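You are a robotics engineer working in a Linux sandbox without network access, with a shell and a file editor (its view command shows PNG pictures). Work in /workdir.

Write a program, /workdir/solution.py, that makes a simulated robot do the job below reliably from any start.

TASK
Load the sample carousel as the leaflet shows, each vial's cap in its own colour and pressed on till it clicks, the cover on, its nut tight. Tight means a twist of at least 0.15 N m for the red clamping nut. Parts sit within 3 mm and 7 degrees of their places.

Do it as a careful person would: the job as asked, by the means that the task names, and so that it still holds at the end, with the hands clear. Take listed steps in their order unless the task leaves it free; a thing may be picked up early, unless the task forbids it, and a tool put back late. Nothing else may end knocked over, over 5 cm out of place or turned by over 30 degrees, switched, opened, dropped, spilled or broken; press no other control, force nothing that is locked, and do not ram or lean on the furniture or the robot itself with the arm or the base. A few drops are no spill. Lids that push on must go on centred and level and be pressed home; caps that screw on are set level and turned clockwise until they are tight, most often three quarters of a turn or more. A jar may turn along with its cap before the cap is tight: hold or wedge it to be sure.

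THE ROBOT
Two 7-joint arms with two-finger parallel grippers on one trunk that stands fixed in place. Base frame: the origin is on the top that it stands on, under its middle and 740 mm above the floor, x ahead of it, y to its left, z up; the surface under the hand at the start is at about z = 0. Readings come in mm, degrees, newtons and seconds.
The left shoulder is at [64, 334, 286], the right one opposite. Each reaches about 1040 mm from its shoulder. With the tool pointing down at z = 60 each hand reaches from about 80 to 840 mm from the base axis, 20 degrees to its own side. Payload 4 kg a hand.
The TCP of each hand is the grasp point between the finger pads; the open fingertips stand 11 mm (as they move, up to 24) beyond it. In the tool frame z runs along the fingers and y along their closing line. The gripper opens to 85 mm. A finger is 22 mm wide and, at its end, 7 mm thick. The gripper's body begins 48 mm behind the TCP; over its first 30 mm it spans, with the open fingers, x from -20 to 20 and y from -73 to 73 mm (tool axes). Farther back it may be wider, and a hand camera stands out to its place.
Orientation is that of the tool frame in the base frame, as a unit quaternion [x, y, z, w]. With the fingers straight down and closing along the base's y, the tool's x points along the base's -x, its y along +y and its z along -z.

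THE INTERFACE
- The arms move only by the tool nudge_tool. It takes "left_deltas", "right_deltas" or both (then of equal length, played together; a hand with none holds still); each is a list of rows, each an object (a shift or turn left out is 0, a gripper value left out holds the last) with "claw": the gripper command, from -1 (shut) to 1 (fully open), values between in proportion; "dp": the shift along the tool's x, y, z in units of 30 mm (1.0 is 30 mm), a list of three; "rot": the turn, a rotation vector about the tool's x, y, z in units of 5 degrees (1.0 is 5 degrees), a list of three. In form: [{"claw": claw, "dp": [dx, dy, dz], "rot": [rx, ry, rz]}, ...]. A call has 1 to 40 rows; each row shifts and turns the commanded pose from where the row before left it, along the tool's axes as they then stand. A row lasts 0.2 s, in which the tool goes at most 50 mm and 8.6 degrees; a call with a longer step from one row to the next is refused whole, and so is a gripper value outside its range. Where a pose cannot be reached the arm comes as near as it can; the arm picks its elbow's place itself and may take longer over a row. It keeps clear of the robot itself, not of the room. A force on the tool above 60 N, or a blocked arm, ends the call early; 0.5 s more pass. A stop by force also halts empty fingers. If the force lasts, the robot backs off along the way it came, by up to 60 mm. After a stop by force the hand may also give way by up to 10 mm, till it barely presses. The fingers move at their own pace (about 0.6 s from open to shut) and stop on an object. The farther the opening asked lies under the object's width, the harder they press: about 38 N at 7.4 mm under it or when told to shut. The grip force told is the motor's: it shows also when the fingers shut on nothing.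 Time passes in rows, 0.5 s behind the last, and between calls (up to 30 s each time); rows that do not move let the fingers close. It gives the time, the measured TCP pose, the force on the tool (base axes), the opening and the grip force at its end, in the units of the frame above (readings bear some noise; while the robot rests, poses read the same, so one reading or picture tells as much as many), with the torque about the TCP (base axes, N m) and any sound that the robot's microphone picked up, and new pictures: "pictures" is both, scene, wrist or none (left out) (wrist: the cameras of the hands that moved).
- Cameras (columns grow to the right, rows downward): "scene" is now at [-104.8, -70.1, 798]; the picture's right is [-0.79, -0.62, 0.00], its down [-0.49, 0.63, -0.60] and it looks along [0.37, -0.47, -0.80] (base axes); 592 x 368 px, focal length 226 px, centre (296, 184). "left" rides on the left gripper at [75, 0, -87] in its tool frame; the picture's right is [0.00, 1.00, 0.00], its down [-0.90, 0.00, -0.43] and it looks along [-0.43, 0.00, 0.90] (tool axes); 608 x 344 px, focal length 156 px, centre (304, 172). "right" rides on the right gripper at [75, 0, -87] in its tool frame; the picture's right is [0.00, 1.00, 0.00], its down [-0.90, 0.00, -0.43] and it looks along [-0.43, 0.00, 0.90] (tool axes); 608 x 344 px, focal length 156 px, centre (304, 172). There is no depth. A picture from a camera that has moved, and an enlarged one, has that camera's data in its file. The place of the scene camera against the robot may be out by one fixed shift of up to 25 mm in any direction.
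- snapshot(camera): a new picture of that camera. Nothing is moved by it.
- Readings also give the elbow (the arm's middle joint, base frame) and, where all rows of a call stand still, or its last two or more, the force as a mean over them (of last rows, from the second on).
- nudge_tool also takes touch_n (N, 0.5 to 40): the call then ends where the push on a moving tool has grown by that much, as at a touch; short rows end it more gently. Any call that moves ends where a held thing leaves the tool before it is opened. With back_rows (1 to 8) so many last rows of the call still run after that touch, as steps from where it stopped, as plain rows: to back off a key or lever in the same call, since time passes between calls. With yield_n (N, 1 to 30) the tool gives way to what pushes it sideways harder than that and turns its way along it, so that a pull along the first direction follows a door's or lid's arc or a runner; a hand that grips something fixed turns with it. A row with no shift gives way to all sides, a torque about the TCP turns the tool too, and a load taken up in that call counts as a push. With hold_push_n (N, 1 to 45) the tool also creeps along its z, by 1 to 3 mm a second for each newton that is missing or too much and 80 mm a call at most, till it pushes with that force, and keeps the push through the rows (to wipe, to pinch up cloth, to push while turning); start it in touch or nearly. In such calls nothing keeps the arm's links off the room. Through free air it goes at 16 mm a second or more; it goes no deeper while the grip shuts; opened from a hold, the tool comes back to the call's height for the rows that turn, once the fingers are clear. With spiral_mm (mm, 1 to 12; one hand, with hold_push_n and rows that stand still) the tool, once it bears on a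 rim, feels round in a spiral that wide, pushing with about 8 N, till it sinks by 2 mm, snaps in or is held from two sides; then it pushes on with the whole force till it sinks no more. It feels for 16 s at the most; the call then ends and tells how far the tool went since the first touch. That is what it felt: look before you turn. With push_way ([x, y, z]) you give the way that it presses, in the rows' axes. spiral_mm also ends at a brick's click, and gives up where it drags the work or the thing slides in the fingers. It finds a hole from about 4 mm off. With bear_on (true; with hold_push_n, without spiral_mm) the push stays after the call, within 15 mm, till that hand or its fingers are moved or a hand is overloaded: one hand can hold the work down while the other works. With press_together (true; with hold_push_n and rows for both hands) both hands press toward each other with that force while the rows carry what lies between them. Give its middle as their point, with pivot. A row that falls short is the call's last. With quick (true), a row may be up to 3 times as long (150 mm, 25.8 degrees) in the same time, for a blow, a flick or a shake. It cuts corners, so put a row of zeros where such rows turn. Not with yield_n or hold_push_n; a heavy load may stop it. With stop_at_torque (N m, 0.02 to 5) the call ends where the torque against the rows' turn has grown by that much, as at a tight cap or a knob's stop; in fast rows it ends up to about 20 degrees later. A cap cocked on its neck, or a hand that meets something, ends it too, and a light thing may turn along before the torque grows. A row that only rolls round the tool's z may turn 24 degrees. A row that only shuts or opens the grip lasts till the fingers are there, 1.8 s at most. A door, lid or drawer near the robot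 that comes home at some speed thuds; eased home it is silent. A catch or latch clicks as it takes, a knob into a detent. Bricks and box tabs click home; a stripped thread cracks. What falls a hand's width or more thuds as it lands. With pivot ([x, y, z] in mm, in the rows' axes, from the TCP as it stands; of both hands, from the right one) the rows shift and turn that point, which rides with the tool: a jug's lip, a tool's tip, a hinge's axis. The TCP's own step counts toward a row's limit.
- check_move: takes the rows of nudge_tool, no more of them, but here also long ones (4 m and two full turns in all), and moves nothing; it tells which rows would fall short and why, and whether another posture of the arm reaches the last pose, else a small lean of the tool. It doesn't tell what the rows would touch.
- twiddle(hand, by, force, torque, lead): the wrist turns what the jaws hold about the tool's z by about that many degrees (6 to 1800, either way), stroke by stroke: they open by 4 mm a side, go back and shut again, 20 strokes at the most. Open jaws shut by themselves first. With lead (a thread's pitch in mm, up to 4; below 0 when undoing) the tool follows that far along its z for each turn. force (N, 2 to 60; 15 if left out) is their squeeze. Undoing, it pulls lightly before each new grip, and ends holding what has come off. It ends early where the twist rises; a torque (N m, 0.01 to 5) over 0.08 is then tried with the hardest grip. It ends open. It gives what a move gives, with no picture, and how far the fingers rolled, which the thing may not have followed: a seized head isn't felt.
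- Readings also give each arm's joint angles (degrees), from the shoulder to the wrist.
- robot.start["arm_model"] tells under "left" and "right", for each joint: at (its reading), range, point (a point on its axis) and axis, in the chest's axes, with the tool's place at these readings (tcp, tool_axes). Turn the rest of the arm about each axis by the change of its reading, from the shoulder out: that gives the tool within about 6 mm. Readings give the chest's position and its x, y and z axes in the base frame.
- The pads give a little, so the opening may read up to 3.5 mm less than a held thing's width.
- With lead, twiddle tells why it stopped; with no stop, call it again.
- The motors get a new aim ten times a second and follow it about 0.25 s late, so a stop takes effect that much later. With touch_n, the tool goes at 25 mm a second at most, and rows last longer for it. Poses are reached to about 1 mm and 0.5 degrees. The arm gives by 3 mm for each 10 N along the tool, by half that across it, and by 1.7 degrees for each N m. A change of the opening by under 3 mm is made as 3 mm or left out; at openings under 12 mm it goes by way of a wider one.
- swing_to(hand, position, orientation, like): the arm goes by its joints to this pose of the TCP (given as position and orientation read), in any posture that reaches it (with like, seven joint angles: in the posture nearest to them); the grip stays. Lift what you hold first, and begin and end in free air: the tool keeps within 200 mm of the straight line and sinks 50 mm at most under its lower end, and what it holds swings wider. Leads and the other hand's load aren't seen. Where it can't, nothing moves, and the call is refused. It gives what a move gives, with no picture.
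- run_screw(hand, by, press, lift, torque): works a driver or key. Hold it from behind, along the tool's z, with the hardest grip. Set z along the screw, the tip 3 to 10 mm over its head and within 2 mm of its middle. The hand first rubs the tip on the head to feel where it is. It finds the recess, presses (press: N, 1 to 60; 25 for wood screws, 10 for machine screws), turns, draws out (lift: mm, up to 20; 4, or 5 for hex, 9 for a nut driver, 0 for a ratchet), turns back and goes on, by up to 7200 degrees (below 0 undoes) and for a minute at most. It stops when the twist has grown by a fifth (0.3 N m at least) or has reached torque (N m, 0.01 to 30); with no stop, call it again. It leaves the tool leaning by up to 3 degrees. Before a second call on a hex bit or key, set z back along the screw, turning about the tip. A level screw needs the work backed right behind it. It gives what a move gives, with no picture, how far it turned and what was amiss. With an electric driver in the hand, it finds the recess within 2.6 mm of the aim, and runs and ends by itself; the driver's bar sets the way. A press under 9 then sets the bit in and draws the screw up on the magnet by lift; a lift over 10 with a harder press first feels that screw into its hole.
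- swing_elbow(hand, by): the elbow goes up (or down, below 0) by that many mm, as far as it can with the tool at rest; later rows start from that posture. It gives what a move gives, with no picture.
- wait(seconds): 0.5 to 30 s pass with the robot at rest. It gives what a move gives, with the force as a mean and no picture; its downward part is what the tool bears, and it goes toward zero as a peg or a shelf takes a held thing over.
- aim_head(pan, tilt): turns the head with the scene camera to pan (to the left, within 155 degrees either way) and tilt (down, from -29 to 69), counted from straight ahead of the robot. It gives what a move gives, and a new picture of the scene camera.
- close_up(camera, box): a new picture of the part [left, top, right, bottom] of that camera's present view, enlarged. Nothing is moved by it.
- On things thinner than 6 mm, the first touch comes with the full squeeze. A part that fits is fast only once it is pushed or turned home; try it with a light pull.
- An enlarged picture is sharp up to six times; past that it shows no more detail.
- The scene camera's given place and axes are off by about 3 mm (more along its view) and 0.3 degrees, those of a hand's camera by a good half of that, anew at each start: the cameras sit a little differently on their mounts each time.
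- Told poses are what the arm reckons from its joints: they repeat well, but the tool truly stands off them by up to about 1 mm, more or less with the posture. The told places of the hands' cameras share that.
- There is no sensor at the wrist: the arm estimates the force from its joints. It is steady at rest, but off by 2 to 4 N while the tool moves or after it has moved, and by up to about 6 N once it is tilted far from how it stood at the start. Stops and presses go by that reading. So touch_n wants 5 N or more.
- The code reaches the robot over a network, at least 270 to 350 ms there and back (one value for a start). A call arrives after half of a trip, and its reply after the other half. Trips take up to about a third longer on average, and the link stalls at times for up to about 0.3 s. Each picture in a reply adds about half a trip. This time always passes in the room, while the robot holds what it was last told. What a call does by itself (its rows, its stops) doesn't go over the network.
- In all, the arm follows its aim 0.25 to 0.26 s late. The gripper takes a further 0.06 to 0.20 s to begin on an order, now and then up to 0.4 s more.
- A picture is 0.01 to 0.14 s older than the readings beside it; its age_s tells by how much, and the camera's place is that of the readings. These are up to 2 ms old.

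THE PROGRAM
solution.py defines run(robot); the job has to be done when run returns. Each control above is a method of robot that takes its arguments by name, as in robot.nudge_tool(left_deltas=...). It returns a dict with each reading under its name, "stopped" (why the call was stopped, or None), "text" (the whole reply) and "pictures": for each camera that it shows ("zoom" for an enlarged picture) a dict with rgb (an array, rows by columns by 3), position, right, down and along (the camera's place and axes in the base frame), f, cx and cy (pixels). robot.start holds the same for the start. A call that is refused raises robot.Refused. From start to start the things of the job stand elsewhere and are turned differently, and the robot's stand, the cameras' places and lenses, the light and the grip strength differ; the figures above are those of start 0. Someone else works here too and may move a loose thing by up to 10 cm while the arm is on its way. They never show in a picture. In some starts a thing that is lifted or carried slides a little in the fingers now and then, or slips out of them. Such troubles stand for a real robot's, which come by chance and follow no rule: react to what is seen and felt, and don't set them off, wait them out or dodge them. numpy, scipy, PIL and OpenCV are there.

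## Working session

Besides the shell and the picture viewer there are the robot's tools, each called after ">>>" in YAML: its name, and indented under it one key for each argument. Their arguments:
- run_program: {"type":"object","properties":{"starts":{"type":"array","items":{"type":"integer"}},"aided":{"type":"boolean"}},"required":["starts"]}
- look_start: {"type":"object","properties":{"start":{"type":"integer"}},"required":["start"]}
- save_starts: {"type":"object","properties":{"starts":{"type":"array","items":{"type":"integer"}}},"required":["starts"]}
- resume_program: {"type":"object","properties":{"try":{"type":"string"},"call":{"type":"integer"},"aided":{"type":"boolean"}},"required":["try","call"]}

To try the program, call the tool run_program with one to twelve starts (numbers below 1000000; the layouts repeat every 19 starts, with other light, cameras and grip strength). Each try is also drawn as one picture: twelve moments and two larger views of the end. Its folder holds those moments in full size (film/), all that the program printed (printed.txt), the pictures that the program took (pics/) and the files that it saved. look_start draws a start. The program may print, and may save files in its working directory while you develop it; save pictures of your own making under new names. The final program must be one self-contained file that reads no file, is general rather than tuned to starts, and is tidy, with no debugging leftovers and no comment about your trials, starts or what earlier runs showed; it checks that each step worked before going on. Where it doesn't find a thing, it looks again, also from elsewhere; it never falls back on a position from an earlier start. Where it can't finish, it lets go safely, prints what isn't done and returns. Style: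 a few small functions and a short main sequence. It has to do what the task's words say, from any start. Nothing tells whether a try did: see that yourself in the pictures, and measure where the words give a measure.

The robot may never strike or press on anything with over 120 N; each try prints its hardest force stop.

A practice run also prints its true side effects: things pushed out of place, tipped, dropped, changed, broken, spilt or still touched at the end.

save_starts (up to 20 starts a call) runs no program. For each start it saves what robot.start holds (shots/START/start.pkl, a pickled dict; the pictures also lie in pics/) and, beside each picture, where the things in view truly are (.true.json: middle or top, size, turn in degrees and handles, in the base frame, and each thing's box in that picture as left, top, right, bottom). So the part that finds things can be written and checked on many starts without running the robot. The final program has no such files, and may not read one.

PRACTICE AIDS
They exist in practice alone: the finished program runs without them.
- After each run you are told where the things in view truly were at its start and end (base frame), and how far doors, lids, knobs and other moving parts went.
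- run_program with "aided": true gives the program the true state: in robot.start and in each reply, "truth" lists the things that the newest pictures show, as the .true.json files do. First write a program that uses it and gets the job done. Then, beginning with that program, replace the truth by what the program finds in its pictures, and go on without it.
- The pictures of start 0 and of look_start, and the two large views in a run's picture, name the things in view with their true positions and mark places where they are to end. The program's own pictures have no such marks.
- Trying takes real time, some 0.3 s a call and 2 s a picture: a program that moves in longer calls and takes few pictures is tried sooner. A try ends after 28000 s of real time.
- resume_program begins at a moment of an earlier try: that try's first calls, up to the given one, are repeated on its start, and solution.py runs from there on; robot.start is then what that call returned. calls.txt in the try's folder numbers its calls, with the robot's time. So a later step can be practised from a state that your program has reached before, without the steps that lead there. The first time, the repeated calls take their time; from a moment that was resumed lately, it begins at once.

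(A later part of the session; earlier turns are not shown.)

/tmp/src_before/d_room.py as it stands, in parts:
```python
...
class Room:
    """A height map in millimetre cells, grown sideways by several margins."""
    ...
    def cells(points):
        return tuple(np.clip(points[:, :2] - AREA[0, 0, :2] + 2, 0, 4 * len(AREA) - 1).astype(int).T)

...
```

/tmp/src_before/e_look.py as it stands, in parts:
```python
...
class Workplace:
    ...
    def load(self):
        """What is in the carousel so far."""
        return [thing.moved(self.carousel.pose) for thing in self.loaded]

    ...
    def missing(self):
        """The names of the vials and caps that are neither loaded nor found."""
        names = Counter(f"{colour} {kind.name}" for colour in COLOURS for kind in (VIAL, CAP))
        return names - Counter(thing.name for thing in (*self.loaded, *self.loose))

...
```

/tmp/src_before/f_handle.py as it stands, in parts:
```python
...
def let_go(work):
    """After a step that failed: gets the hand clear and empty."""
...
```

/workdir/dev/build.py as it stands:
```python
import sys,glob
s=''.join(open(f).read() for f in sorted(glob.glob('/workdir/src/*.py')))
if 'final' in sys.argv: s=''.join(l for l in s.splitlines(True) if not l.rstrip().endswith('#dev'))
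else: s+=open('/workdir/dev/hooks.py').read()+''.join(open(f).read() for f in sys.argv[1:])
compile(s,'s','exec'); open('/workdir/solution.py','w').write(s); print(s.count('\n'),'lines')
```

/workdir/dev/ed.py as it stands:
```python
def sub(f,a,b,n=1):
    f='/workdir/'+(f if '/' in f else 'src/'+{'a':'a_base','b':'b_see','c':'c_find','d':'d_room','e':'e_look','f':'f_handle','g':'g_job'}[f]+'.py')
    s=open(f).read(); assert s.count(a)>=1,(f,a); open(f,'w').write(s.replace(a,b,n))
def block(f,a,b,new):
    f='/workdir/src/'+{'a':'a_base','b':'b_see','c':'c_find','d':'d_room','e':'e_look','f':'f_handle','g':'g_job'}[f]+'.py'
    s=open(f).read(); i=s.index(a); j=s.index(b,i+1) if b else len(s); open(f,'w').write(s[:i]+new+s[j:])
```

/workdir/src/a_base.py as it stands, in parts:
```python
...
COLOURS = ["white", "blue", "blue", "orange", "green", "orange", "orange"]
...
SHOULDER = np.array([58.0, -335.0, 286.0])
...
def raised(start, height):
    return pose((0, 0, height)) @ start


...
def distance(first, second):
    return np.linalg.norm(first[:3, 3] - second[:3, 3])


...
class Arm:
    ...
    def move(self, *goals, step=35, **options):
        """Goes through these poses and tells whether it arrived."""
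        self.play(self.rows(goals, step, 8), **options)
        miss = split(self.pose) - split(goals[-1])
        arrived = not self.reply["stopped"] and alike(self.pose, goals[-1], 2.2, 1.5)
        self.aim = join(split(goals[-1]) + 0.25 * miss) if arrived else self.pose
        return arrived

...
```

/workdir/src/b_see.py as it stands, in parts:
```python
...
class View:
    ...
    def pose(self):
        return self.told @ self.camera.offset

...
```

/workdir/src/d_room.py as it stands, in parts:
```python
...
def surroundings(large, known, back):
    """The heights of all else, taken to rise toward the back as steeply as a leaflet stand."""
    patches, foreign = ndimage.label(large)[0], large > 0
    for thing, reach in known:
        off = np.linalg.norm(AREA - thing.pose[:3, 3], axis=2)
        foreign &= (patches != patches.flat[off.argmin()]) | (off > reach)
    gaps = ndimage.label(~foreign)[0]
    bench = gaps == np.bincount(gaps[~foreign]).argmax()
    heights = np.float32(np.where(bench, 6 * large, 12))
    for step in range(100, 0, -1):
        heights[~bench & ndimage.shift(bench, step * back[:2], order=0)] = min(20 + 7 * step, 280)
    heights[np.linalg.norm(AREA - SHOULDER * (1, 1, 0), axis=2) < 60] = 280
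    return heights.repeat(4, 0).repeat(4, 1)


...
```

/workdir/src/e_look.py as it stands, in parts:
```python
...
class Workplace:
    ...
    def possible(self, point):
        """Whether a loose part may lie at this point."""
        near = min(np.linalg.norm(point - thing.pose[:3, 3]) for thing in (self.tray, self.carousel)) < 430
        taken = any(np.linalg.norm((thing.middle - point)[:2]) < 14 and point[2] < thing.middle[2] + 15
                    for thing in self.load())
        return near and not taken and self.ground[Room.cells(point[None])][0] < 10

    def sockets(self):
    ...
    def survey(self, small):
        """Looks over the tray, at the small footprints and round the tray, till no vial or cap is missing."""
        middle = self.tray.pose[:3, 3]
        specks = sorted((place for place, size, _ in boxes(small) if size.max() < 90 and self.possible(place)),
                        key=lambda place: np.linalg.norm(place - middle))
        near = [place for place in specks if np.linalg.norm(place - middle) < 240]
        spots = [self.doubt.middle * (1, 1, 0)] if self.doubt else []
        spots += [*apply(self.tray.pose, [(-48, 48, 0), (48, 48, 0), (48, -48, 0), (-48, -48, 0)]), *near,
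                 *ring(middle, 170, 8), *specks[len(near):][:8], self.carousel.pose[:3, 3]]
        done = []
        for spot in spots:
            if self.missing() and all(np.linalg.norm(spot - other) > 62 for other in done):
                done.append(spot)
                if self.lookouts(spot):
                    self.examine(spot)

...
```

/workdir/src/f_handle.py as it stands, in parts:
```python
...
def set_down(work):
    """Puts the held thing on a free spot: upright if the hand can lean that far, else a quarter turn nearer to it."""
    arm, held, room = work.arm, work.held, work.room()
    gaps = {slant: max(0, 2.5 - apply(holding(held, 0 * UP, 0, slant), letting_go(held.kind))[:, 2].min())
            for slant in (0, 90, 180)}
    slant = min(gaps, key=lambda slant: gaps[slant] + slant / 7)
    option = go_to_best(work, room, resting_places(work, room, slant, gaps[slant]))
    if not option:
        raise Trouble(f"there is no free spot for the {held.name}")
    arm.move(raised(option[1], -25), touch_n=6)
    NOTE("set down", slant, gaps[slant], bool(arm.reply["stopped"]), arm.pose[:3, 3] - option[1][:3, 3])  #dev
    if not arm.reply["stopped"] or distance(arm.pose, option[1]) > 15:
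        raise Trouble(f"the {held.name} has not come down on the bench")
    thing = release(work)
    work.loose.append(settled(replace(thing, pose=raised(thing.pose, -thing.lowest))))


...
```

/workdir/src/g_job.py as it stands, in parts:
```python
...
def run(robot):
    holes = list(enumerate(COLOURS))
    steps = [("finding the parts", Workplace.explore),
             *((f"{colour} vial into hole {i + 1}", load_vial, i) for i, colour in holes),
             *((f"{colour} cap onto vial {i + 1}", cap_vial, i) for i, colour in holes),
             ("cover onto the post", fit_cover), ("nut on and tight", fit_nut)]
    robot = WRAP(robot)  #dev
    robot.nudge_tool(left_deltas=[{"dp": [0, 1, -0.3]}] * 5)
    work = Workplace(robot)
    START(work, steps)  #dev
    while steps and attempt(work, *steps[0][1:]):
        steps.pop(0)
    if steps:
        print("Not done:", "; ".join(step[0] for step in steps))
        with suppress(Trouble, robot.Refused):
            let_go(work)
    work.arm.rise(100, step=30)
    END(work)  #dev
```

```bash
cd /workdir; cat > /tmp/e.py <<'E'
exec(open('/workdir/dev/ed.py').read())
sub('e','''            if self.missing() and all(np.linalg.norm(spot - other) > 62 for other in done):
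''','''            unsure = self.missing() or any(thing.score < 0.56 for thing in self.loose if thing.colour in COLOURS)
            if unsure and all(np.linalg.norm(spot - other) > 62 for other in done):
''')
sub('d','''SHOULDER * (1, 1, 0), axis=2) < 60] = 280
''','''SHOULDER * (1, 1, 0), axis=2) < 60] = 280
''')
sub('e','''        return near and not taken and self.ground[Room.cells(point[None])][0] < 10
''','''        ahead = point[0] > SHOULDER[0]
        return near and ahead and not taken and self.ground[Room.cells(point[None])][0] < 10
''')
sub('f','''    arm.move(raised(option[1], -25), touch_n=6)
''','''    arm.move(raised(option[1], -45), touch_n=6)
''')
sub('f','''    if not arm.reply["stopped"] or distance(arm.pose, option[1]) > 15:
''','''    if not arm.reply["stopped"] or arm.pose[2, 3] > option[1][2, 3] + 15:
''')
sub('g','''        with suppress(Trouble, robot.Refused):
            let_go(work)
''','''        for _ in range(3):
            with suppress(Trouble, robot.Refused):
                let_go(work)
                break
''')
E
python /tmp/e.py; ls shots/15/pics; python - <<'E'
import json,glob
T={}
for f in glob.glob('/workdir/shots/15/pics/*.true.json'):
    d=json.load(open(f))
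    for t in (d if isinstance(d,list) else d.get('things',d)): T[(t['name'],str(t.get('centre')))]=t
for k,t in T.items(): print({a:b for a,b in t.items() if a!='box'})
E
ls -d runs/*start{15,34,53,72,91}
```

```text
000_left.json
000_left.png
000_left.true.json
000_right.json
000_right.png
000_right.true.json
000_scene.json
000_scene.png
000_scene.true.json
{'name': 'sample carousel', 'centre': [506.0, -622.0, 50.0], 'size': [144.0, 156.0, 99.0], 'yaw': -48.0, 'tilt': 0, 'foot_top_z': [0.0, 99.0]}
{'name': 'white vial', 'centre': [377.0, -419.0, 30.0], 'size': [22.0, 22.0, 47.0], 'yaw': -45.0, 'tilt': 0, 'foot_top_z': [6.0, 53.0]}
{'name': 'blue vial', 'centre': [290.0, -376.0, 11.0], 'size': [22.0, 22.0, 47.0], 'yaw': 38.0, 'tilt': 90, 'foot_top_z': [0.0, 22.0]}
{'name': 'blue vial', 'centre': [408.0, -450.0, 30.0], 'size': [22.0, 22.0, 47.0], 'yaw': -45.0, 'tilt': 0, 'foot_top_z': [6.0, 53.0]}
{'name': 'orange vial', 'centre': [305.0, -461.0, 30.0], 'size': [22.0, 22.0, 47.0], 'yaw': -170.0, 'tilt': 0, 'foot_top_z': [6.0, 53.0]}
{'name': 'green vial', 'centre': [472.0, -449.0, 30.0], 'size': [22.0, 22.0, 47.0], 'yaw': -45.0, 'tilt': 0, 'foot_top_z': [6.0, 53.0]}
{'name': 'orange vial', 'centre': [358.0, -308.0, 24.0], 'size': [22.0, 22.0, 47.0], 'yaw': 36.0, 'tilt': 0, 'foot_top_z': [0.0, 47.0]}
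{'name': 'orange vial', 'centre': [441.0, -418.0, 30.0], 'size': [22.0, 22.0, 47.0], 'yaw': -45.0, 'tilt': 0, 'foot_top_z': [6.0, 53.0]}
{'name': 'carousel cover', 'centre': [637.0, -782.0, 23.0], 'size': [152.0, 152.0, 34.0], 'yaw': 139.0, 'tilt': 0, 'foot_top_z': [6.0, 40.0]}
{'name': 'white snap cap', 'centre': [374.0, -484.0, 12.0], 'size': [25.0, 25.0, 12.0], 'yaw': 135.0, 'tilt': 0, 'foot_top_z': [6.0, 18.0]}
{'name': 'blue snap cap', 'centre': [252.0, -470.0, 9.0], 'size': [25.0, 25.0, 12.0], 'yaw': 83.0, 'tilt': 17, 'foot_top_z': [-1.0, 20.0]}
{'name': 'blue snap cap', 'centre': [332.0, -340.0, 6.0], 'size': [25.0, 25.0, 12.0], 'yaw': -134.0, 'tilt': 0, 'foot_top_z': [0.0, 12.0]}
{'name': 'orange snap cap', 'centre': [322.0, -532.0, 11.0], 'size': [25.0, 25.0, 12.0], 'yaw': 114.0, 'tilt': 25, 'foot_top_z': [-2.0, 23.0]}
{'name': 'green snap cap', 'centre': [382.0, -580.0, 9.0], 'size': [25.0, 25.0, 12.0], 'yaw': 13.0, 'tilt': 17, 'foot_top_z': [-1.0, 20.0]}
{'name': 'orange snap cap', 'centre': [439.0, -482.0, 13.0], 'size': [25.0, 25.0, 12.0], 'yaw': -124.0, 'tilt': 0, 'foot_top_z': [7.0, 19.0]}
{'name': 'orange snap cap', 'centre': [405.0, -515.0, 12.0], 'size': [25.0, 25.0, 12.0], 'yaw': 135.0, 'tilt': 0, 'foot_top_z': [6.0, 18.0]}
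runs/006_start15
runs/007_start15
runs/017_start34
runs/020_start53
runs/025_start72
runs/027_start91
```

```bash
cd /workdir; python dev/build.py
```

```text
1457 lines
```

>>> run_program:
  starts: [92,93,94,95,96,97,98,99,100,101,102,103]

```text
start 92: the program ran to its end; ended at 1044 s after 611 calls; force stops 0; side effects: none; picture: runs/032_start92/film.png
truly, at the start (base frame, mm): sample carousel middle [479.0, -639.0, 50.0], turned 134.0 degrees; white vial middle [378.0, -423.0, 30.0], turned -44.0 degrees; blue vial middle [378.0, -359.0, 30.0], turned -44.0 degrees; blue vial middle [410.0, -453.0, 30.0], turned -44.0 degrees; orange vial middle [247.0, -393.0, 24.0], turned 92.0 degrees; green vial middle [473.0, -450.0, 30.0], turned -44.0 degrees; orange vial middle [410.0, -389.0, 30.0], turned -44.0 degrees; orange vial middle [337.0, -314.0, 24.0], turned 95.0 degrees; carousel cover middle [679.0, -719.0, 23.0], turned 142.0 degrees; white snap cap middle [377.0, -488.0, 12.0], turned 136.0 degrees; blue snap cap middle [283.0, -459.0, 12.0], turned 136.0 degrees; blue snap cap middle [345.0, -457.0, 12.0], turned 136.0 degrees; orange snap cap middle [358.0, -541.0, 12.0], turned 151.0 degrees; green snap cap middle [314.0, -489.0, 12.0], turned 136.0 degrees; orange snap cap middle [313.0, -427.0, 12.0], turned 136.0 degrees; orange snap cap middle [292.0, -366.0, 6.0], turned 68.0 degrees
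truly, at the end (base frame, mm): sample carousel middle [482.0, -641.0, 50.0], turned 125.0 degrees; white vial middle [520.0, -614.0, 31.0], turned 179.0 degrees; blue vial middle [486.0, -593.0, 31.0], turned -112.0 degrees; blue vial middle [446.0, -602.0, 31.0], turned -41.0 degrees; orange vial middle [425.0, -636.0, 31.0], turned 132.0 degrees; green vial middle [435.0, -675.0, 31.0], turned 45.0 degrees; orange vial middle [507.0, -688.0, 31.0], turned 128.0 degrees; orange vial middle [468.0, -696.0, 31.0], turned 44.0 degrees; carousel cover middle [477.0, -645.0, 69.0], turned 128.0 degrees; white snap cap middle [520.0, -614.0, 51.0], turned 108.0 degrees; blue snap cap middle [486.0, -593.0, 51.0], turned 63.0 degrees; blue snap cap middle [446.0, -602.0, 51.0], turned -133.0 degrees; orange snap cap middle [425.0, -636.0, 51.0], turned -151.0 degrees; green snap cap middle [435.0, -675.0, 51.0], turned 149.0 degrees; orange snap cap middle [507.0, -688.0, 51.0], turned -108.0 degrees; orange snap cap middle [468.0, -696.0, 51.0], turned -173.0 degrees

start 93: the program ran to its end; ended at 1091 s after 620 calls; force stops 0; side effects: none; picture: runs/032_start93/film.png
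truly, at the start (base frame, mm): sample carousel middle [534.0, -592.0, 50.0], turned -35.0 degrees; white vial middle [323.0, -339.0, 24.0], turned -126.0 degrees; blue vial middle [296.0, -373.0, 24.0], turned -39.0 degrees; blue vial middle [407.0, -460.0, 30.0], turned -46.0 degrees; orange vial middle [346.0, -397.0, 30.0], turned -46.0 degrees; green vial middle [471.0, -459.0, 30.0], turned -46.0 degrees; orange vial middle [409.0, -397.0, 30.0], turned -46.0 degrees; orange vial middle [347.0, -297.0, 24.0], turned -164.0 degrees; carousel cover middle [656.0, -737.0, 23.0], turned 136.0 degrees; white snap cap middle [373.0, -494.0, 12.0], turned 134.0 degrees; blue snap cap middle [258.0, -476.0, 11.0], turned 93.0 degrees; blue snap cap middle [342.0, -462.0, 12.0], turned 134.0 degrees; orange snap cap middle [363.0, -587.0, 10.0], turned -11.0 degrees; green snap cap middle [311.0, -493.0, 12.0], turned 134.0 degrees; orange snap cap middle [251.0, -394.0, 6.0], turned -127.0 degrees; orange snap cap middle [404.0, -525.0, 12.0], turned 134.0 degrees
truly, at the end (base frame, mm): sample carousel middle [465.0, -636.0, 50.0], turned -32.0 degrees; white vial middle [440.0, -676.0, 31.0], turned -86.0 degrees; blue vial middle [479.0, -682.0, 31.0], turned -59.0 degrees; blue vial middle [512.0, -659.0, 31.0], turned 157.0 degrees; orange vial middle [456.0, -580.0, 31.0], turned -88.0 degrees; green vial middle [496.0, -588.0, 31.0], turned -120.0 degrees; orange vial middle [424.0, -604.0, 31.0], turned -35.0 degrees; orange vial middle [518.0, -620.0, 31.0], turned 58.0 degrees; carousel cover middle [468.0, -632.0, 69.0], turned 131.0 degrees; white snap cap middle [440.0, -676.0, 51.0], turned 153.0 degrees; blue snap cap middle [512.0, -659.0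, 51.0], turned 41.0 degrees; blue snap cap middle [479.0, -682.0, 51.0], turned 72.0 degrees; orange snap cap middle [424.0, -604.0, 51.0], turned 111.0 degrees; green snap cap middle [496.0, -588.0, 51.0], turned -11.0 degrees; orange snap cap middle [518.0, -620.0, 51.0], turned 118.0 degrees; orange snap cap middle [456.0, -580.0, 51.0], turned 52.0 degrees

start 94: the program ran to its end; ended at 1087 s after 623 calls; force stops 0; side effects: none; picture: runs/032_start94/film.png
truly, at the start (base frame, mm): sample carousel middle [471.0, -695.0, 50.0], turned -40.0 degrees; white vial middle [377.0, -490.0, 30.0], turned -45.0 degrees; blue vial middle [378.0, -426.0, 30.0], turned -45.0 degrees; blue vial middle [346.0, -364.0, 24.0], turned 164.0 degrees; orange vial middle [330.0, -541.0, 30.0], turned -9.0 degrees; green vial middle [472.0, -520.0, 30.0], turned -45.0 degrees; orange vial middle [409.0, -458.0, 30.0], turned -45.0 degrees; orange vial middle [441.0, -489.0, 30.0], turned -45.0 degrees; carousel cover middle [630.0, -826.0, 23.0], turned 115.0 degrees; white snap cap middle [280.0, -428.0, 6.0], turned 93.0 degrees; blue snap cap middle [281.0, -524.0, 12.0], turned 135.0 degrees; blue snap cap middle [247.0, -481.0, 6.0], turned -162.0 degrees; orange snap cap middle [303.0, -586.0, 10.0], turned 113.0 degrees; green snap cap middle [423.0, -419.0, 6.0], turned 43.0 degrees; orange snap cap middle [312.0, -493.0, 12.0], turned 135.0 degrees; orange snap cap middle [405.0, -586.0, 12.0], turned 135.0 degrees
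truly, at the end (base frame, mm): sample carousel middle [472.0, -695.0, 50.0], turned -41.0 degrees; white vial middle [442.0, -730.0, 31.0], turned -2.0 degrees; blue vial middle [515.0, -724.0, 31.0], turned 143.0 degrees; blue vial middle [480.0, -742.0, 31.0], turned 122.0 degrees; orange vial middle [437.0, -656.0, 31.0], turned 8.0 degrees; green vial middle [510.0, -650.0, 31.0], turned -125.0 degrees; orange vial middle [472.0, -639.0, 31.0], turned -78.0 degrees; orange vial middle [528.0, -686.0, 31.0], turned -163.0 degrees; carousel cover middle [476.0, -691.0, 69.0], turned 118.0 degrees; white snap cap middle [442.0, -730.0, 51.0], turned 135.0 degrees; blue snap cap middle [480.0, -742.0, 51.0], turned -129.0 degrees; blue snap cap middle [515.0, -724.0, 51.0], turned 47.0 degrees; orange snap cap middle [437.0, -656.0, 51.0], turned -127.0 degrees; green snap cap middle [510.0, -650.0, 51.0], turned 57.0 degrees; orange snap cap middle [528.0, -686.0, 51.0], turned -60.0 degrees; orange snap cap middle [472.0, -639.0, 51.0], turned 54.0 degrees

start 95: the program ran to its end; ended at 1102 s after 600 calls; force stops 0; side effects: none; picture: runs/032_start95/film.png
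truly, at the start (base frame, mm): sample carousel middle [504.0, -626.0, 50.0], turned 150.0 degrees; white vial middle [377.0, -419.0, 30.0], turned -45.0 degrees; blue vial middle [351.0, -285.0, 24.0], turned 137.0 degrees; blue vial middle [408.0, -450.0, 30.0], turned -45.0 degrees; orange vial middle [346.0, -388.0, 30.0], turned -45.0 degrees; green vial middle [472.0, -449.0, 30.0], turned -45.0 degrees; orange vial middle [249.0, -393.0, 24.0], turned 33.0 degrees; orange vial middle [441.0, -418.0, 30.0], turned -45.0 degrees; carousel cover middle [700.0, -765.0, 23.0], turned 123.0 degrees; white snap cap middle [374.0, -484.0, 12.0], turned 135.0 degrees; blue snap cap middle [259.0, -481.0, 6.0], turned -140.0 degrees; blue snap cap middle [327.0, -346.0, 6.0], turned -160.0 degrees; orange snap cap middle [312.0, -540.0, 6.0], turned 5.0 degrees; green snap cap middle [372.0, -553.0, 12.0], turned 90.0 degrees; orange snap cap middle [300.0, -443.0, 12.0], turned -23.0 degrees; orange snap cap middle [405.0, -515.0, 12.0], turned 135.0 degrees
truly, at the end (base frame, mm): sample carousel middle [504.0, -627.0, 50.0], turned 151.0 degrees; white vial middle [527.0, -586.0, 31.0], turned -141.0 degrees; blue vial middle [488.0, -581.0, 31.0], turned 81.0 degrees; blue vial middle [456.0, -606.0, 31.0], turned -50.0 degrees; orange vial middle [515.0, -682.0, 31.0], turned -64.0 degrees; green vial middle [476.0, -677.0, 31.0], turned 62.0 degrees; orange vial middle [452.0, -646.0, 31.0], turned 97.0 degrees; orange vial middle [546.0, -657.0, 31.0], turned 147.0 degrees; carousel cover middle [501.0, -632.0, 69.0], turned 118.0 degrees; white snap cap middle [527.0, -586.0, 51.0], turned 7.0 degrees; blue snap cap middle [456.0, -606.0, 51.0], turned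 149.0 degrees; blue snap cap middle [488.0, -581.0, 51.0], turned -173.0 degrees; orange snap cap middle [515.0, -682.0, 51.0], turned 126.0 degrees; green snap cap middle [476.0, -677.0, 51.0], turned -81.0 degrees; orange snap cap middle [452.0, -646.0, 51.0], turned -16.0 degrees; orange snap cap middle [546.0, -657.0, 51.0], turned -81.0 degrees

start 96: the program ran to its end; ended at 2560 s after 1053 calls; force stops 0; side effects: none; picture: runs/032_start96/film.png
truly, at the start (base frame, mm): sample carousel middle [533.0, -562.0, 50.0], turned 131.0 degrees; white vial middle [377.0, -419.0, 30.0], turned -45.0 degrees; blue vial middle [292.0, -364.0, 24.0], turned 25.0 degrees; blue vial middle [366.0, -537.0, 30.0], turned -48.0 degrees; orange vial middle [346.0, -388.0, 30.0], turned -45.0 degrees; green vial middle [472.0, -449.0, 30.0], turned -45.0 degrees; orange vial middle [327.0, -314.0, 24.0], turned 19.0 degrees; orange vial middle [441.0, -418.0, 30.0], turned -45.0 degrees; carousel cover middle [678.0, -774.0, 23.0], turned 134.0 degrees; white snap cap middle [261.0, -413.0, 6.0], turned 38.0 degrees; blue snap cap middle [281.0, -453.0, 12.0], turned 135.0 degrees; blue snap cap middle [343.0, -453.0, 12.0], turned 135.0 degrees; orange snap cap middle [267.0, -494.0, 6.0], turned 132.0 degrees; green snap cap middle [312.0, -484.0, 12.0], turned 135.0 degrees; orange snap cap middle [312.0, -422.0, 12.0], turned 135.0 degrees; orange snap cap middle [401.0, -492.0, 12.0], turned 26.0 degrees
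truly, at the end (base frame, mm): sample carousel middle [533.0, -562.0, 50.0], turned 131.0 degrees; white vial middle [587.0, -540.0, 36.0], turned -127.0 degrees; blue vial middle [532.0, -514.0, 31.0], turned -30.0 degrees; blue vial middle [495.0, -527.0, 31.0], turned -36.0 degrees; orange vial middle [525.0, -617.0, 31.0], turned 85.0 degrees; green vial middle [489.0, -600.0, 31.0], turned 47.0 degrees; orange vial middle [476.0, -562.0, 31.0], turned 42.0 degrees; orange vial middle [562.0, -605.0, 31.0], turned 143.0 degrees; carousel cover middle [678.0, -774.0, 23.0], turned 134.0 degrees; white snap cap middle [560.0, -527.0, 37.0], turned -77.0 degrees; blue snap cap middle [281.0, -453.0, 12.0], turned 135.0 degrees; blue snap cap middle [343.0, -453.0, 12.0], turned 135.0 degrees; orange snap cap middle [267.0, -494.0, 6.0], turned 132.0 degrees; green snap cap middle [312.0, -484.0, 12.0], turned 135.0 degrees; orange snap cap middle [312.0, -422.0, 12.0], turned 135.0 degrees; orange snap cap middle [401.0, -492.0, 12.0], turned 26.0 degrees
Trouble: the white cap has not clicked home.
Trouble: the white cap was not found.
Trouble: the white cap was not found.
Trouble: the white cap was not found.
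Trouble: the white cap was not found.
Trouble: the white cap was not found.
Trouble: the white cap was not found.
Trouble: the white cap was not found.
Not done: white cap onto vial 1; blue cap onto vial 2; blue cap onto vial 3; orange cap onto vial 4; green cap onto vial 5; orange cap onto vial 6; orange cap onto vial 7; cover onto the post; nut on and tight

start 97: the program ran to its end; ended at 1215 s after 639 calls; force stops 0; side effects: none; picture: runs/032_start97/film.png
truly, at the start (base frame, mm): sample carousel middle [542.0, -581.0, 50.0], turned 66.0 degrees; white vial middle [377.0, -419.0, 30.0], turned -45.0 degrees; blue vial middle [378.0, -356.0, 30.0], turned -45.0 degrees; blue vial middle [408.0, -450.0, 30.0], turned -45.0 degrees; orange vial middle [255.0, -383.0, 24.0], turned 169.0 degrees; green vial middle [472.0, -449.0, 30.0], turned -45.0 degrees; orange vial middle [409.0, -387.0, 30.0], turned -45.0 degrees; orange vial middle [441.0, -418.0, 30.0], turned -45.0 degrees; carousel cover middle [663.0, -774.0, 23.0], turned 153.0 degrees; white snap cap middle [374.0, -484.0, 12.0], turned 135.0 degrees; blue snap cap middle [281.0, -453.0, 12.0], turned 135.0 degrees; blue snap cap middle [345.0, -299.0, 6.0], turned -41.0 degrees; orange snap cap middle [372.0, -552.0, 12.0], turned -67.0 degrees; green snap cap middle [312.0, -484.0, 12.0], turned 135.0 degrees; orange snap cap middle [306.0, -401.0, 12.0], turned -60.0 degrees; orange snap cap middle [342.0, -453.0, 12.0], turned 45.0 degrees
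truly, at the end (base frame, mm): sample carousel middle [543.0, -580.0, 50.0], turned 68.0 degrees; white vial middle [585.0, -597.0, 31.0], turned 140.0 degrees; blue vial middle [556.0, -530.0, 31.0], turned -111.0 degrees; blue vial middle [585.0, -558.0, 31.0], turned -177.0 degrees; green vial middle [489.0, -558.0, 31.0], turned -18.0 degrees; orange vial middle [489.0, -598.0, 31.0], turned 21.0 degrees; orange vial middle [518.0, -626.0, 31.0], turned 62.0 degrees; carousel cover middle [537.0, -577.0, 69.0], turned 159.0 degrees; white snap cap middle [585.0, -597.0, 51.0], turned 61.0 degrees; blue snap cap middle [556.0, -530.0, 51.0], turned 121.0 degrees; blue snap cap middle [585.0, -558.0, 51.0], turned 115.0 degrees; orange snap cap middle [517.0, -530.0, 51.0], turned -7.0 degrees; green snap cap middle [489.0, -558.0, 51.0], turned 91.0 degrees; orange snap cap middle [518.0, -626.0, 51.0], turned -35.0 degrees; orange snap cap middle [489.0, -598.0, 51.0], turned 58.0 degrees; red clamping nut middle [537.0, -578.0, 96.0], turned -106.0 degrees
Trouble: the blue cap is not rightly between the fingers.

start 98: the program ran to its end; ended at 1107 s after 622 calls; force stops 0; side effects: none; picture: runs/032_start98/film.png
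truly, at the start (base frame, mm): sample carousel middle [483.0, -564.0, 50.0], turned -145.0 degrees; white vial middle [342.0, -384.0, 30.0], turned -45.0 degrees; blue vial middle [224.0, -352.0, 24.0], turned -158.0 degrees; blue vial middle [373.0, -415.0, 30.0], turned -45.0 degrees; orange vial middle [261.0, -249.0, 24.0], turned 76.0 degrees; green vial middle [436.0, -414.0, 30.0], turned -45.0 degrees; orange vial middle [374.0, -351.0, 30.0], turned -45.0 degrees; orange vial middle [356.0, -502.0, 30.0], turned -178.0 degrees; carousel cover middle [622.0, -712.0, 23.0], turned 125.0 degrees; white snap cap middle [339.0, -449.0, 12.0], turned 135.0 degrees; blue snap cap middle [203.0, -401.0, 6.0], turned 99.0 degrees; blue snap cap middle [308.0, -418.0, 12.0], turned 135.0 degrees; orange snap cap middle [295.0, -517.0, 6.0], turned -82.0 degrees; green snap cap middle [276.0, -449.0, 12.0], turned 135.0 degrees; orange snap cap middle [276.0, -387.0, 12.0], turned 135.0 degrees; orange snap cap middle [261.0, -319.0, 6.0], turned 63.0 degrees
truly, at the end (base frame, mm): sample carousel middle [482.0, -564.0, 50.0], turned -144.0 degrees; white vial middle [456.0, -527.0, 31.0], turned -89.0 degrees; blue vial middle [434.0, -561.0, 31.0], turned 72.0 degrees; blue vial middle [444.0, -599.0, 31.0], turned 47.0 degrees; orange vial middle [478.0, -620.0, 31.0], turned 161.0 degrees; green vial middle [516.0, -612.0, 31.0], turned 148.0 degrees; orange vial middle [537.0, -578.0, 31.0], turned 148.0 degrees; orange vial middle [528.0, -539.0, 31.0], turned 98.0 degrees; carousel cover middle [486.0, -569.0, 69.0], turned 126.0 degrees; white snap cap middle [456.0, -527.0, 51.0], turned -168.0 degrees; blue snap cap middle [434.0, -561.0, 51.0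], turned 156.0 degrees; blue snap cap middle [444.0, -599.0, 51.0], turned -42.0 degrees; orange snap cap middle [528.0, -539.0, 51.0], turned 95.0 degrees; green snap cap middle [516.0, -612.0, 51.0], turned -96.0 degrees; orange snap cap middle [537.0, -578.0, 51.0], turned -51.0 degrees; orange snap cap middle [478.0, -620.0, 51.0], turned 28.0 degrees

start 99: the program ran to its end; ended at 1068 s after 605 calls; force stops 0; side effects: none; picture: runs/032_start99/film.png
truly, at the start (base frame, mm): sample carousel middle [563.0, -590.0, 50.0], turned -129.0 degrees; white vial middle [377.0, -419.0, 30.0], turned -45.0 degrees; blue vial middle [378.0, -356.0, 30.0], turned -45.0 degrees; blue vial middle [408.0, -450.0, 30.0], turned -45.0 degrees; orange vial middle [359.0, -297.0, 24.0], turned 109.0 degrees; green vial middle [472.0, -449.0, 30.0], turned -45.0 degrees; orange vial middle [409.0, -387.0, 30.0], turned -45.0 degrees; orange vial middle [441.0, -418.0, 30.0], turned -45.0 degrees; carousel cover middle [639.0, -794.0, 23.0], turned 146.0 degrees; white snap cap middle [364.0, -510.0, 12.0], turned 41.0 degrees; blue snap cap middle [253.0, -426.0, 6.0], turned 77.0 degrees; blue snap cap middle [333.0, -432.0, 12.0], turned -132.0 degrees; orange snap cap middle [327.0, -543.0, 9.0], turned 76.0 degrees; green snap cap middle [312.0, -484.0, 12.0], turned 135.0 degrees; orange snap cap middle [293.0, -389.0, 6.0], turned 71.0 degrees; orange snap cap middle [314.0, -336.0, 6.0], turned 142.0 degrees
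truly, at the end (base frame, mm): sample carousel middle [563.0, -590.0, 50.0], turned -129.0 degrees; white vial middle [528.0, -560.0, 31.0], turned -73.0 degrees; blue vial middle [535.0, -634.0, 31.0], turned 43.0 degrees; blue vial middle [517.0, -599.0, 31.0], turned -10.0 degrees; orange vial middle [574.0, -645.0, 31.0], turned -131.0 degrees; green vial middle [608.0, -627.0, 31.0], turned 149.0 degrees; orange vial middle [620.0, -588.0, 31.0], turned -174.0 degrees; orange vial middle [601.0, -554.0, 31.0], turned -126.0 degrees; carousel cover middle [568.0, -593.0, 69.0], turned 167.0 degrees; white snap cap middle [528.0, -560.0, 51.0], turned 36.0 degrees; blue snap cap middle [517.0, -599.0, 51.0], turned 164.0 degrees; blue snap cap middle [535.0, -634.0, 51.0], turned -141.0 degrees; orange snap cap middle [601.0, -554.0, 51.0], turned 110.0 degrees; green snap cap middle [608.0, -627.0, 51.0], turned 76.0 degrees; orange snap cap middle [620.0, -588.0, 51.0], turned -25.0 degrees; orange snap cap middle [574.0, -645.0, 51.0], turned -82.0 degrees

start 100: the program ran to its end; ended at 1076 s after 641 calls; force stops 0; side effects: none; picture: runs/032_start100/film.png
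truly, at the start (base frame, mm): sample carousel middle [512.0, -629.0, 50.0], turned 36.0 degrees; white vial middle [255.0, -406.0, 24.0], turned 54.0 degrees; blue vial middle [378.0, -356.0, 30.0], turned -45.0 degrees; blue vial middle [408.0, -450.0, 30.0], turned -45.0 degrees; orange vial middle [346.0, -388.0, 30.0], turned -45.0 degrees; green vial middle [516.0, -410.0, 11.0], turned -48.0 degrees; orange vial middle [302.0, -359.0, 24.0], turned -38.0 degrees; orange vial middle [441.0, -418.0, 30.0], turned -45.0 degrees; carousel cover middle [670.0, -761.0, 23.0], turned 124.0 degrees; white snap cap middle [374.0, -484.0, 12.0], turned 135.0 degrees; blue snap cap middle [256.0, -467.0, 10.0], turned 105.0 degrees; blue snap cap middle [356.0, -294.0, 6.0], turned 87.0 degrees; orange snap cap middle [343.0, -515.0, 12.0], turned 135.0 degrees; green snap cap middle [365.0, -559.0, 12.0], turned 73.0 degrees; orange snap cap middle [312.0, -422.0, 12.0], turned 135.0 degrees; orange snap cap middle [405.0, -515.0, 12.0], turned 135.0 degrees
truly, at the end (base frame, mm): sample carousel middle [512.0, -629.0, 50.0], turned 36.0 degrees; white vial middle [540.0, -666.0, 31.0], turned 165.0 degrees; blue vial middle [560.0, -632.0, 31.0], turned 163.0 degrees; blue vial middle [551.0, -593.0, 31.0], turned -162.0 degrees; orange vial middle [458.0, -616.0, 31.0], turned -9.0 degrees; green vial middle [478.0, -582.0, 31.0], turned -35.0 degrees; orange vial middle [516.0, -572.0, 31.0], turned -109.0 degrees; orange vial middle [467.0, -655.0, 31.0], turned 29.0 degrees; carousel cover middle [509.0, -624.0, 69.0], turned 124.0 degrees; white snap cap middle [540.0, -666.0, 51.0], turned -120.0 degrees; blue snap cap middle [551.0, -593.0, 51.0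], turned -27.0 degrees; blue snap cap middle [560.0, -632.0, 51.0], turned -65.0 degrees; orange snap cap middle [458.0, -616.0, 51.0], turned 117.0 degrees; green snap cap middle [478.0, -582.0, 51.0], turned 175.0 degrees; orange snap cap middle [467.0, -655.0, 51.0], turned 150.0 degrees; orange snap cap middle [516.0, -572.0, 51.0], turned 32.0 degrees

start 101: the program ran to its end; ended at 1139 s after 662 calls; force stops 0; side effects: none; picture: runs/032_start101/film.png
truly, at the start (base frame, mm): sample carousel middle [513.0, -617.0, 50.0], turned -143.0 degrees; white vial middle [377.0, -419.0, 30.0], turned -45.0 degrees; blue vial middle [378.0, -356.0, 30.0], turned -45.0 degrees; blue vial middle [408.0, -450.0, 30.0], turned -45.0 degrees; orange vial middle [346.0, -388.0, 30.0], turned -45.0 degrees; green vial middle [510.0, -404.0, 11.0], turned 139.0 degrees; orange vial middle [409.0, -387.0, 30.0], turned -45.0 degrees; orange vial middle [282.0, -369.0, 24.0], turned 135.0 degrees; carousel cover middle [686.0, -756.0, 23.0], turned 125.0 degrees; white snap cap middle [350.0, -495.0, 12.0], turned 46.0 degrees; blue snap cap middle [298.0, -526.0, 6.0], turned -144.0 degrees; blue snap cap middle [313.0, -326.0, 6.0], turned 94.0 degrees; orange snap cap middle [380.0, -558.0, 12.0], turned -93.0 degrees; green snap cap middle [247.0, -476.0, 6.0], turned 4.0 degrees; orange snap cap middle [312.0, -422.0, 12.0], turned 135.0 degrees; orange snap cap middle [241.0, -408.0, 6.0], turned 7.0 degrees
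truly, at the end (base frame, mm): sample carousel middle [516.0, -617.0, 50.0], turned -148.0 degrees; white vial middle [491.0, -577.0, 31.0], turned -89.0 degrees; blue vial middle [474.0, -649.0, 31.0], turned 24.0 degrees; blue vial middle [468.0, -610.0, 31.0], turned -14.0 degrees; orange vial middle [563.0, -594.0, 31.0], turned -143.0 degrees; green vial middle [547.0, -667.0, 31.0], turned 145.0 degrees; orange vial middle [570.0, -633.0, 31.0], turned 163.0 degrees; orange vial middle [507.0, -673.0, 31.0], turned -100.0 degrees; carousel cover middle [519.0, -622.0, 69.0], turned 120.0 degrees; white snap cap middle [491.0, -577.0, 51.0], turned -68.0 degrees; blue snap cap middle [468.0, -610.0, 51.0], turned 163.0 degrees; blue snap cap middle [474.0, -649.0, 51.0], turned 151.0 degrees; orange snap cap middle [507.0, -673.0, 51.0], turned 83.0 degrees; green snap cap middle [547.0, -667.0, 51.0], turned -24.0 degrees; orange snap cap middle [563.0, -594.0, 51.0], turned -35.0 degrees; orange snap cap middle [570.0, -633.0, 51.0], turned -135.0 degrees

start 102: the program ran to its end; ended at 1047 s after 578 calls; force stops 0; side effects: none; picture: runs/032_start102/film.png
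truly, at the start (base frame, mm): sample carousel middle [531.0, -600.0, 50.0], turned -47.0 degrees; white vial middle [377.0, -419.0, 30.0], turned -45.0 degrees; blue vial middle [378.0, -356.0, 30.0], turned -45.0 degrees; blue vial middle [408.0, -450.0, 30.0], turned -45.0 degrees; orange vial middle [354.0, -319.0, 24.0], turned 104.0 degrees; green vial middle [472.0, -449.0, 30.0], turned -45.0 degrees; orange vial middle [275.0, -371.0, 24.0], turned 81.0 degrees; orange vial middle [441.0, -418.0, 30.0], turned -45.0 degrees; carousel cover middle [679.0, -739.0, 23.0], turned 146.0 degrees; white snap cap middle [374.0, -484.0, 12.0], turned 135.0 degrees; blue snap cap middle [374.0, -596.0, 6.0], turned -106.0 degrees; blue snap cap middle [343.0, -453.0, 12.0], turned 135.0 degrees; orange snap cap middle [343.0, -515.0, 12.0], turned 135.0 degrees; green snap cap middle [253.0, -443.0, 10.0], turned 1.0 degrees; orange snap cap middle [312.0, -422.0, 12.0], turned 135.0 degrees; orange snap cap middle [405.0, -515.0, 12.0], turned 135.0 degrees
truly, at the end (base frame, mm): sample carousel middle [532.0, -601.0, 50.0], turned -47.0 degrees; white vial middle [498.0, -632.0, 31.0], turned 11.0 degrees; blue vial middle [534.0, -648.0, 31.0], turned 88.0 degrees; blue vial middle [571.0, -635.0, 31.0], turned 124.0 degrees; orange vial middle [539.0, -544.0, 31.0], turned 42.0 degrees; green vial middle [575.0, -561.0, 31.0], turned -138.0 degrees; orange vial middle [588.0, -599.0, 31.0], turned -53.0 degrees; orange vial middle [501.0, -558.0, 31.0], turned -41.0 degrees; carousel cover middle [537.0, -596.0, 69.0], turned 147.0 degrees; white snap cap middle [498.0, -632.0, 51.0], turned 140.0 degrees; blue snap cap middle [534.0, -648.0, 51.0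], turned 72.0 degrees; blue snap cap middle [571.0, -635.0, 51.0], turned 55.0 degrees; orange snap cap middle [588.0, -599.0, 51.0], turned -49.0 degrees; green snap cap middle [575.0, -561.0, 51.0], turned -21.0 degrees; orange snap cap middle [501.0, -558.0, 51.0], turned 51.0 degrees; orange snap cap middle [539.0, -544.0, 51.0], turned 38.0 degrees

start 103: the program ran to its end; ended at 1046 s after 591 calls; force stops 0; side effects: none; picture: runs/032_start103/film.png
truly, at the start (base frame, mm): sample carousel middle [490.0, -645.0, 50.0], turned -142.0 degrees; white vial middle [377.0, -419.0, 30.0], turned -45.0 degrees; blue vial middle [378.0, -356.0, 30.0], turned -45.0 degrees; blue vial middle [330.0, -339.0, 24.0], turned -1.0 degrees; orange vial middle [346.0, -388.0, 30.0], turned -45.0 degrees; green vial middle [472.0, -449.0, 30.0], turned -45.0 degrees; orange vial middle [355.0, -292.0, 24.0], turned -100.0 degrees; orange vial middle [441.0, -418.0, 30.0], turned -45.0 degrees; carousel cover middle [680.0, -756.0, 23.0], turned 123.0 degrees; white snap cap middle [374.0, -484.0, 12.0], turned 135.0 degrees; blue snap cap middle [241.0, -433.0, 6.0], turned -107.0 degrees; blue snap cap middle [343.0, -453.0, 12.0], turned 135.0 degrees; orange snap cap middle [361.0, -578.0, 9.0], turned 139.0 degrees; green snap cap middle [312.0, -484.0, 12.0], turned 135.0 degrees; orange snap cap middle [270.0, -385.0, 6.0], turned 4.0 degrees; orange snap cap middle [405.0, -515.0, 12.0], turned 135.0 degrees
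truly, at the end (base frame, mm): sample carousel middle [490.0, -645.0, 50.0], turned -142.0 degrees; white vial middle [462.0, -609.0, 31.0], turned -79.0 degrees; blue vial middle [443.0, -644.0, 31.0], turned -18.0 degrees; blue vial middle [453.0, -682.0, 31.0], turned 101.0 degrees; orange vial middle [535.0, -619.0, 31.0], turned -148.0 degrees; green vial middle [526.0, -692.0, 31.0], turned 137.0 degrees; orange vial middle [545.0, -657.0, 31.0], turned 88.0 degrees; orange vial middle [487.0, -701.0, 31.0], turned 81.0 degrees; carousel cover middle [494.0, -651.0, 69.0], turned 116.0 degrees; white snap cap middle [462.0, -609.0, 51.0], turned 42.0 degrees; blue snap cap middle [443.0, -644.0, 51.0], turned -47.0 degrees; blue snap cap middle [453.0, -682.0, 51.0], turned 150.0 degrees; orange snap cap middle [535.0, -619.0, 51.0], turned 154.0 degrees; green snap cap middle [526.0, -692.0, 51.0], turned 102.0 degrees; orange snap cap middle [545.0, -657.0, 51.0], turned -146.0 degrees; orange snap cap middle [487.0, -701.0, 51.0], turned -159.0 degrees
```

```bash
cd /workdir; python dev/st.py 032 4; grep -n -A32 "cap_vial 0" runs/032_start96/log.txt | head -48 | cut -c1-250
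```

```text
032_start92 ['1044s', 'c611'] grip ['40'] retries {'c3': 2} elbow 604.10 setdown 0 again 0 min hover 0.44 hand 0.70 place 0.56 track 0.59 feel ['0.01', '0.01', '0.00', '0.00', '0.00', '-0.01', '0.00', '0.02', '0.02', '-0.01', '0.18', '0.41']
032_start93 ['1090s', 'c620'] grip ['26'] retries {'c2': 3} elbow 322.10 setdown 0 again 0 min hover 0.48 hand 0.76 place 0.59 track 0.16 feel ['0.00', '-0.01', '0.02', '-0.08', '-0.01', '0.01', '-0.01', '0.02', '0.24', '0.42']
032_start94 ['1087s', 'c623'] grip ['24'] retries {'c5': 2} elbow 588.90 setdown 0 again 0 min hover 0.47 hand 0.75 place 0.49 track 0.74 feel ['0.02', '0.02', '0.02', '0.01', '0.01', '0.02', '0.01', '0.00', '0.20', '0.17', '0.21', '0.31']
032_start95 ['1102s', 'c600'] grip ['23'] retries {'c5': 2} elbow 601.00 setdown 0 again 0 min hover 0.48 hand 0.72 place 0.62 track 0.84 feel ['0.01', '0.00', '0.00', '0.03', '0.09', '-0.02', '0.00', '0.04', '0.25', '0.38']
032_start96 ['2560s', 'c1053'] grip ['43'] retries {} elbow 706.00 setdown 0 again 0 min hover 0.49 hand 0.73 place 0.34 track 0.87 feel []
      403s c238 TROUBLE the white cap has not clicked home
      956s c443 TROUBLE the white cap was not found
      1215s c543 TROUBLE the white cap was not found
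      1477s c643 TROUBLE the white cap was not found
032_start97 ['1215s', 'c639'] grip ['28'] retries {} elbow 595.90 setdown 0 again 0 min hover 0.47 hand 0.74 place 0.44 track 0.76 feel ['0.00', '0.02', '0.03', '0.01', '-0.04', '0.04', '0.01', '0.00', '0.20', '0.46']
      445s c244 TROUBLE the blue cap is not rightly between the fingers
032_start98 ['1106s', 'c622'] grip ['28'] retries {'c2': 2} elbow 619.90 setdown 0 again 0 min hover 0.50 hand 0.67 place 0.46 track 0.80 feel ['0.04', '0.03', '0.03', '0.01', '-0.02', '0.00', '0.02', '0.00', '0.00', '-0.01', '0.12', '0.27']
032_start99 ['1068s', 'c605'] grip ['41'] retries {'c3': 2, 'c4': 3} elbow 578.10 setdown 0 again 0 min hover 0.49 hand 0.72 place 0.54 track 0.85 feel ['0.02', '0.00', '0.02', '0.01', '0.02', '0.01', '0.03', '-0.05', '0.03', '0.35']
032_start100 ['1076s', 'c641'] grip ['34'] retries {'c1': 2, 'c3': 4} elbow 317.00 setdown 2 again 0 min hover 0.44 hand 0.61 place 0.46 track 0.81 feel ['0.01', '0.00', '0.05', '0.02', '-0.02', '0.03', '0.04', '0.02', '0.06', '0.40']
032_start101 ['1139s', 'c662'] grip ['23'] retries {'c0': 2} elbow 319.00 setdown 2 again 0 min hover 0.46 hand 0.66 place 0.61 track 0.74 feel ['0.03', '0.02', '0.00', '0.00', '0.01', '0.02', '0.00', '0.02', '-0.01', '0.03', '0.01', '0.00', '0.25', '0.43']
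032_start102 ['1047s', 'c578'] grip ['29'] retries {'c1': 2} elbow - setdown 0 again 0 min hover 0.42 hand 0.74 place 0.50 track 0.75 feel ['-0.02', '0.04', '0.03', '0.02', '0.01', '0.03', '0.02', '0.02', '0.26']
032_start103 ['1046s', 'c591'] grip ['22'] retries {'c2': 3} elbow - setdown 0 again 0 min hover 0.53 hand 0.59 place 0.42 track 0.75 feel ['0.00', '0.03', '-0.06', '0.01', '0.00', '0.02', '-0.01', '-0.05', '0.26']
97:366s c213 ===== cap_vial 0
98-366s c213 choose 1.05 4 (219.0 -21.3 -258.6 4.2 4.2 0.0 135.0) 0
99-375s c218 hover white cap (260.5 -412.8 6.0) 0.00 0.99 (0.4 -0.2 0.0)
100-380s c220 gripped 25.00 43.70 (-0.4 0.2 -0.5)
101-382s c222 in hand white cap 0.88 (0.4 -0.0 20.9) (0.1 -0.0 -0.1) -5.92
102-382s c222 choose 0.49 3 (546.9 -21.3 -214.2 5.6 -1.8 -0.0 72.0) 0
103-388s c226 track 0.95 (-0.5 0.2) 0.45
104-391s c228 in hand white cap 0.87 (0.7 -0.0 20.8) (0.4 -0.0 -0.1) -5.58
105-391s c229 in place white vial 0.49 (0.3 -0.1 0.0) 0.00
106-394s c231   above (0.1 -0.3)
107-397s c232 lower cap True (0.9 -0.2 1.8) 46.80 
108-397s c233 in hand white cap 0.88 (0.6 0.0 21.1) (-0.2 0.0 0.3) -5.66
109-399s c234 press None  44.83 [-5.50 2.30 20.30]
110-403s c238 in place white cap 0.34 (-0.7 0.4 -1.5) 0.47
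111-403s c238 TROUBLE the white cap has not clicked home
112:403s c238 ===== cap_vial 0
113-446s c261 search cap (528.2 -565.8) 0.95 (377.4 -449.9) 0.76
114-461s c267 examine (569.4 -531.5 0.0) [[white vial (586.8 -540.7 36.6) 90.14 0.75]]
115-476s c273 examine (377.6 -382.1 -0.0) [[blue cap (342.5 -453.4 12.0) 0.00 0.99] [orange cap (311.3 -422.2 12.0) 0.00 0.93]]
116-491s c279 examine (445.3 -450.1 0.0) [[orange cap (400.9 -492.0 12.0) 0.00 0.84]]
117-506s c285 examine (377.3 -517.8 0.0) [[blue cap (342.7 -453.2 12.0) 0.00 0.98] [green cap (311.6 -484.4 12.0) 0.00 0.96] [orange cap (400.9 -492.3 12.0) 0.00 0.89]]
118-530s c291 examine (309.5 -449.8 -0.0) [[orange cap (267.1 -493.7 6.0) 0.00 0.98] [blue cap (280.3 -453.4 12.0) 0.00 0.98] [green cap (311.4 -484.6 12.0) 0.00 0.98] [blue cap (342.7 -453.4 12.0) 0.00 0.98] [orange cap (311.5 -422.2 12.0) 0.00 0.95
119-556s c297 examine (262.0 -496.0 0.0) [[blue cap (343.0 -453.4 12.0) 0.00 1.00] [blue cap (280.5 -453.2 12.0) 0.00 0.99] [orange cap (267.1 -493.6 6.0) 0.00 0.98] [orange cap (311.7 -422.2 12.0) 0.00 0.97] [green cap (311.7 -484.5 12.0) 0.00 0.97]
120-573s c303 examine (473.0 -587.0 0.0) []
121-591s c309 examine (547.4 -449.9 0.0) []
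122-602s c315 examine (497.6 -329.7 0.0) []
123-616s c321 examine (377.4 -279.9 0.0) []
124-635s c327 examine (257.2 -329.7 0.0) []
125-653s c333 examine (207.4 -449.9 0.0) [[blue cap (280.7 -453.3 12.0) 0.00 0.99] [orange cap (267.1 -493.5 6.0) 0.00 0.97]]
126-672s c339 examine (257.2 -570.2 0.0) [[orange cap (267.1 -493.5 6.0) 0.00 0.98]]
127-692s c345 examine (377.4 -619.9 0.0) []
128-733s c365 search cap (528.2 -565.8) 0.95 (377.4 -449.8) 0.76
129-747s c371 examine (377.6 -381.9 -0.0) [[blue cap (342.6 -453.3 12.0) 0.00 0.98] [orange cap (311.4 -422.2 12.0) 0.00 0.94]]
130-762s c377 examine (445.3 -450.0 0.0) [[orange cap (400.8 -492.2 12.0) 0.00 0.85]]
131-774s c383 examine (377.2 -517.6 0.0) [[blue cap (342.7 -453.2 12.0) 0.00 0.97] [green cap (311.6 -484.4 12.0) 0.00 0.96] [orange cap (400.9 -492.3 12.0) 0.00 0.89]]
132-797s c389 examine (309.5 -449.5 0.0) [[blue cap (342.8 -453.2 12.0) 0.00 0.98] [blue cap (280.4 -453.2 12.0) 0.00 0.97] [orange cap (267.1 -493.5 6.0) 0.00 0.97] [green cap (311.6 -484.4 12.0) 0.00 0.97] [orange cap (311.7 -422.0 12.0) 0.00 0.95]
133-820s c395 examine (262.0 -496.0 0.0) [[blue cap (280.5 -453.4 12.0) 0.00 1.00] [orange cap (311.8 -422.3 12.0) 0.00 0.98] [blue cap (343.0 -453.5 12.0) 0.00 0.98] [orange cap (267.1 -493.7 6.0) 0.00 0.98] [green cap (311.7 -484.5 12.0) 0.00 0.96]
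134-837s c401 examine (473.0 -587.0 0.0) []
135-853s c407 examine (547.4 -449.8 0.0) []
136-865s c413 examine (497.6 -329.6 0.0) []
137-879s c419 examine (377.4 -279.8 0.0) []
138-898s c425 examine (257.2 -329.6 0.0) []
139-917s c431 examine (207.4 -449.8 0.0) [[blue cap (280.7 -453.5 12.0) 0.00 0.99] [orange cap (267.1 -493.7 6.0) 0.00 0.98]]
140-936s c437 examine (257.2 -570.0 0.0) [[orange cap (267.0 -493.4 6.0) 0.00 0.97]]
141-956s c443 examine (377.4 -619.8 0.0) []
142-956s c443 TROUBLE the white cap was not found
143:956s c443 ===== cap_vial 0
144-962s c447    arm (-49.5 -0.6 -10.6 113.0 -0.1 67.5 59.0) elbow 707.10  None None
```

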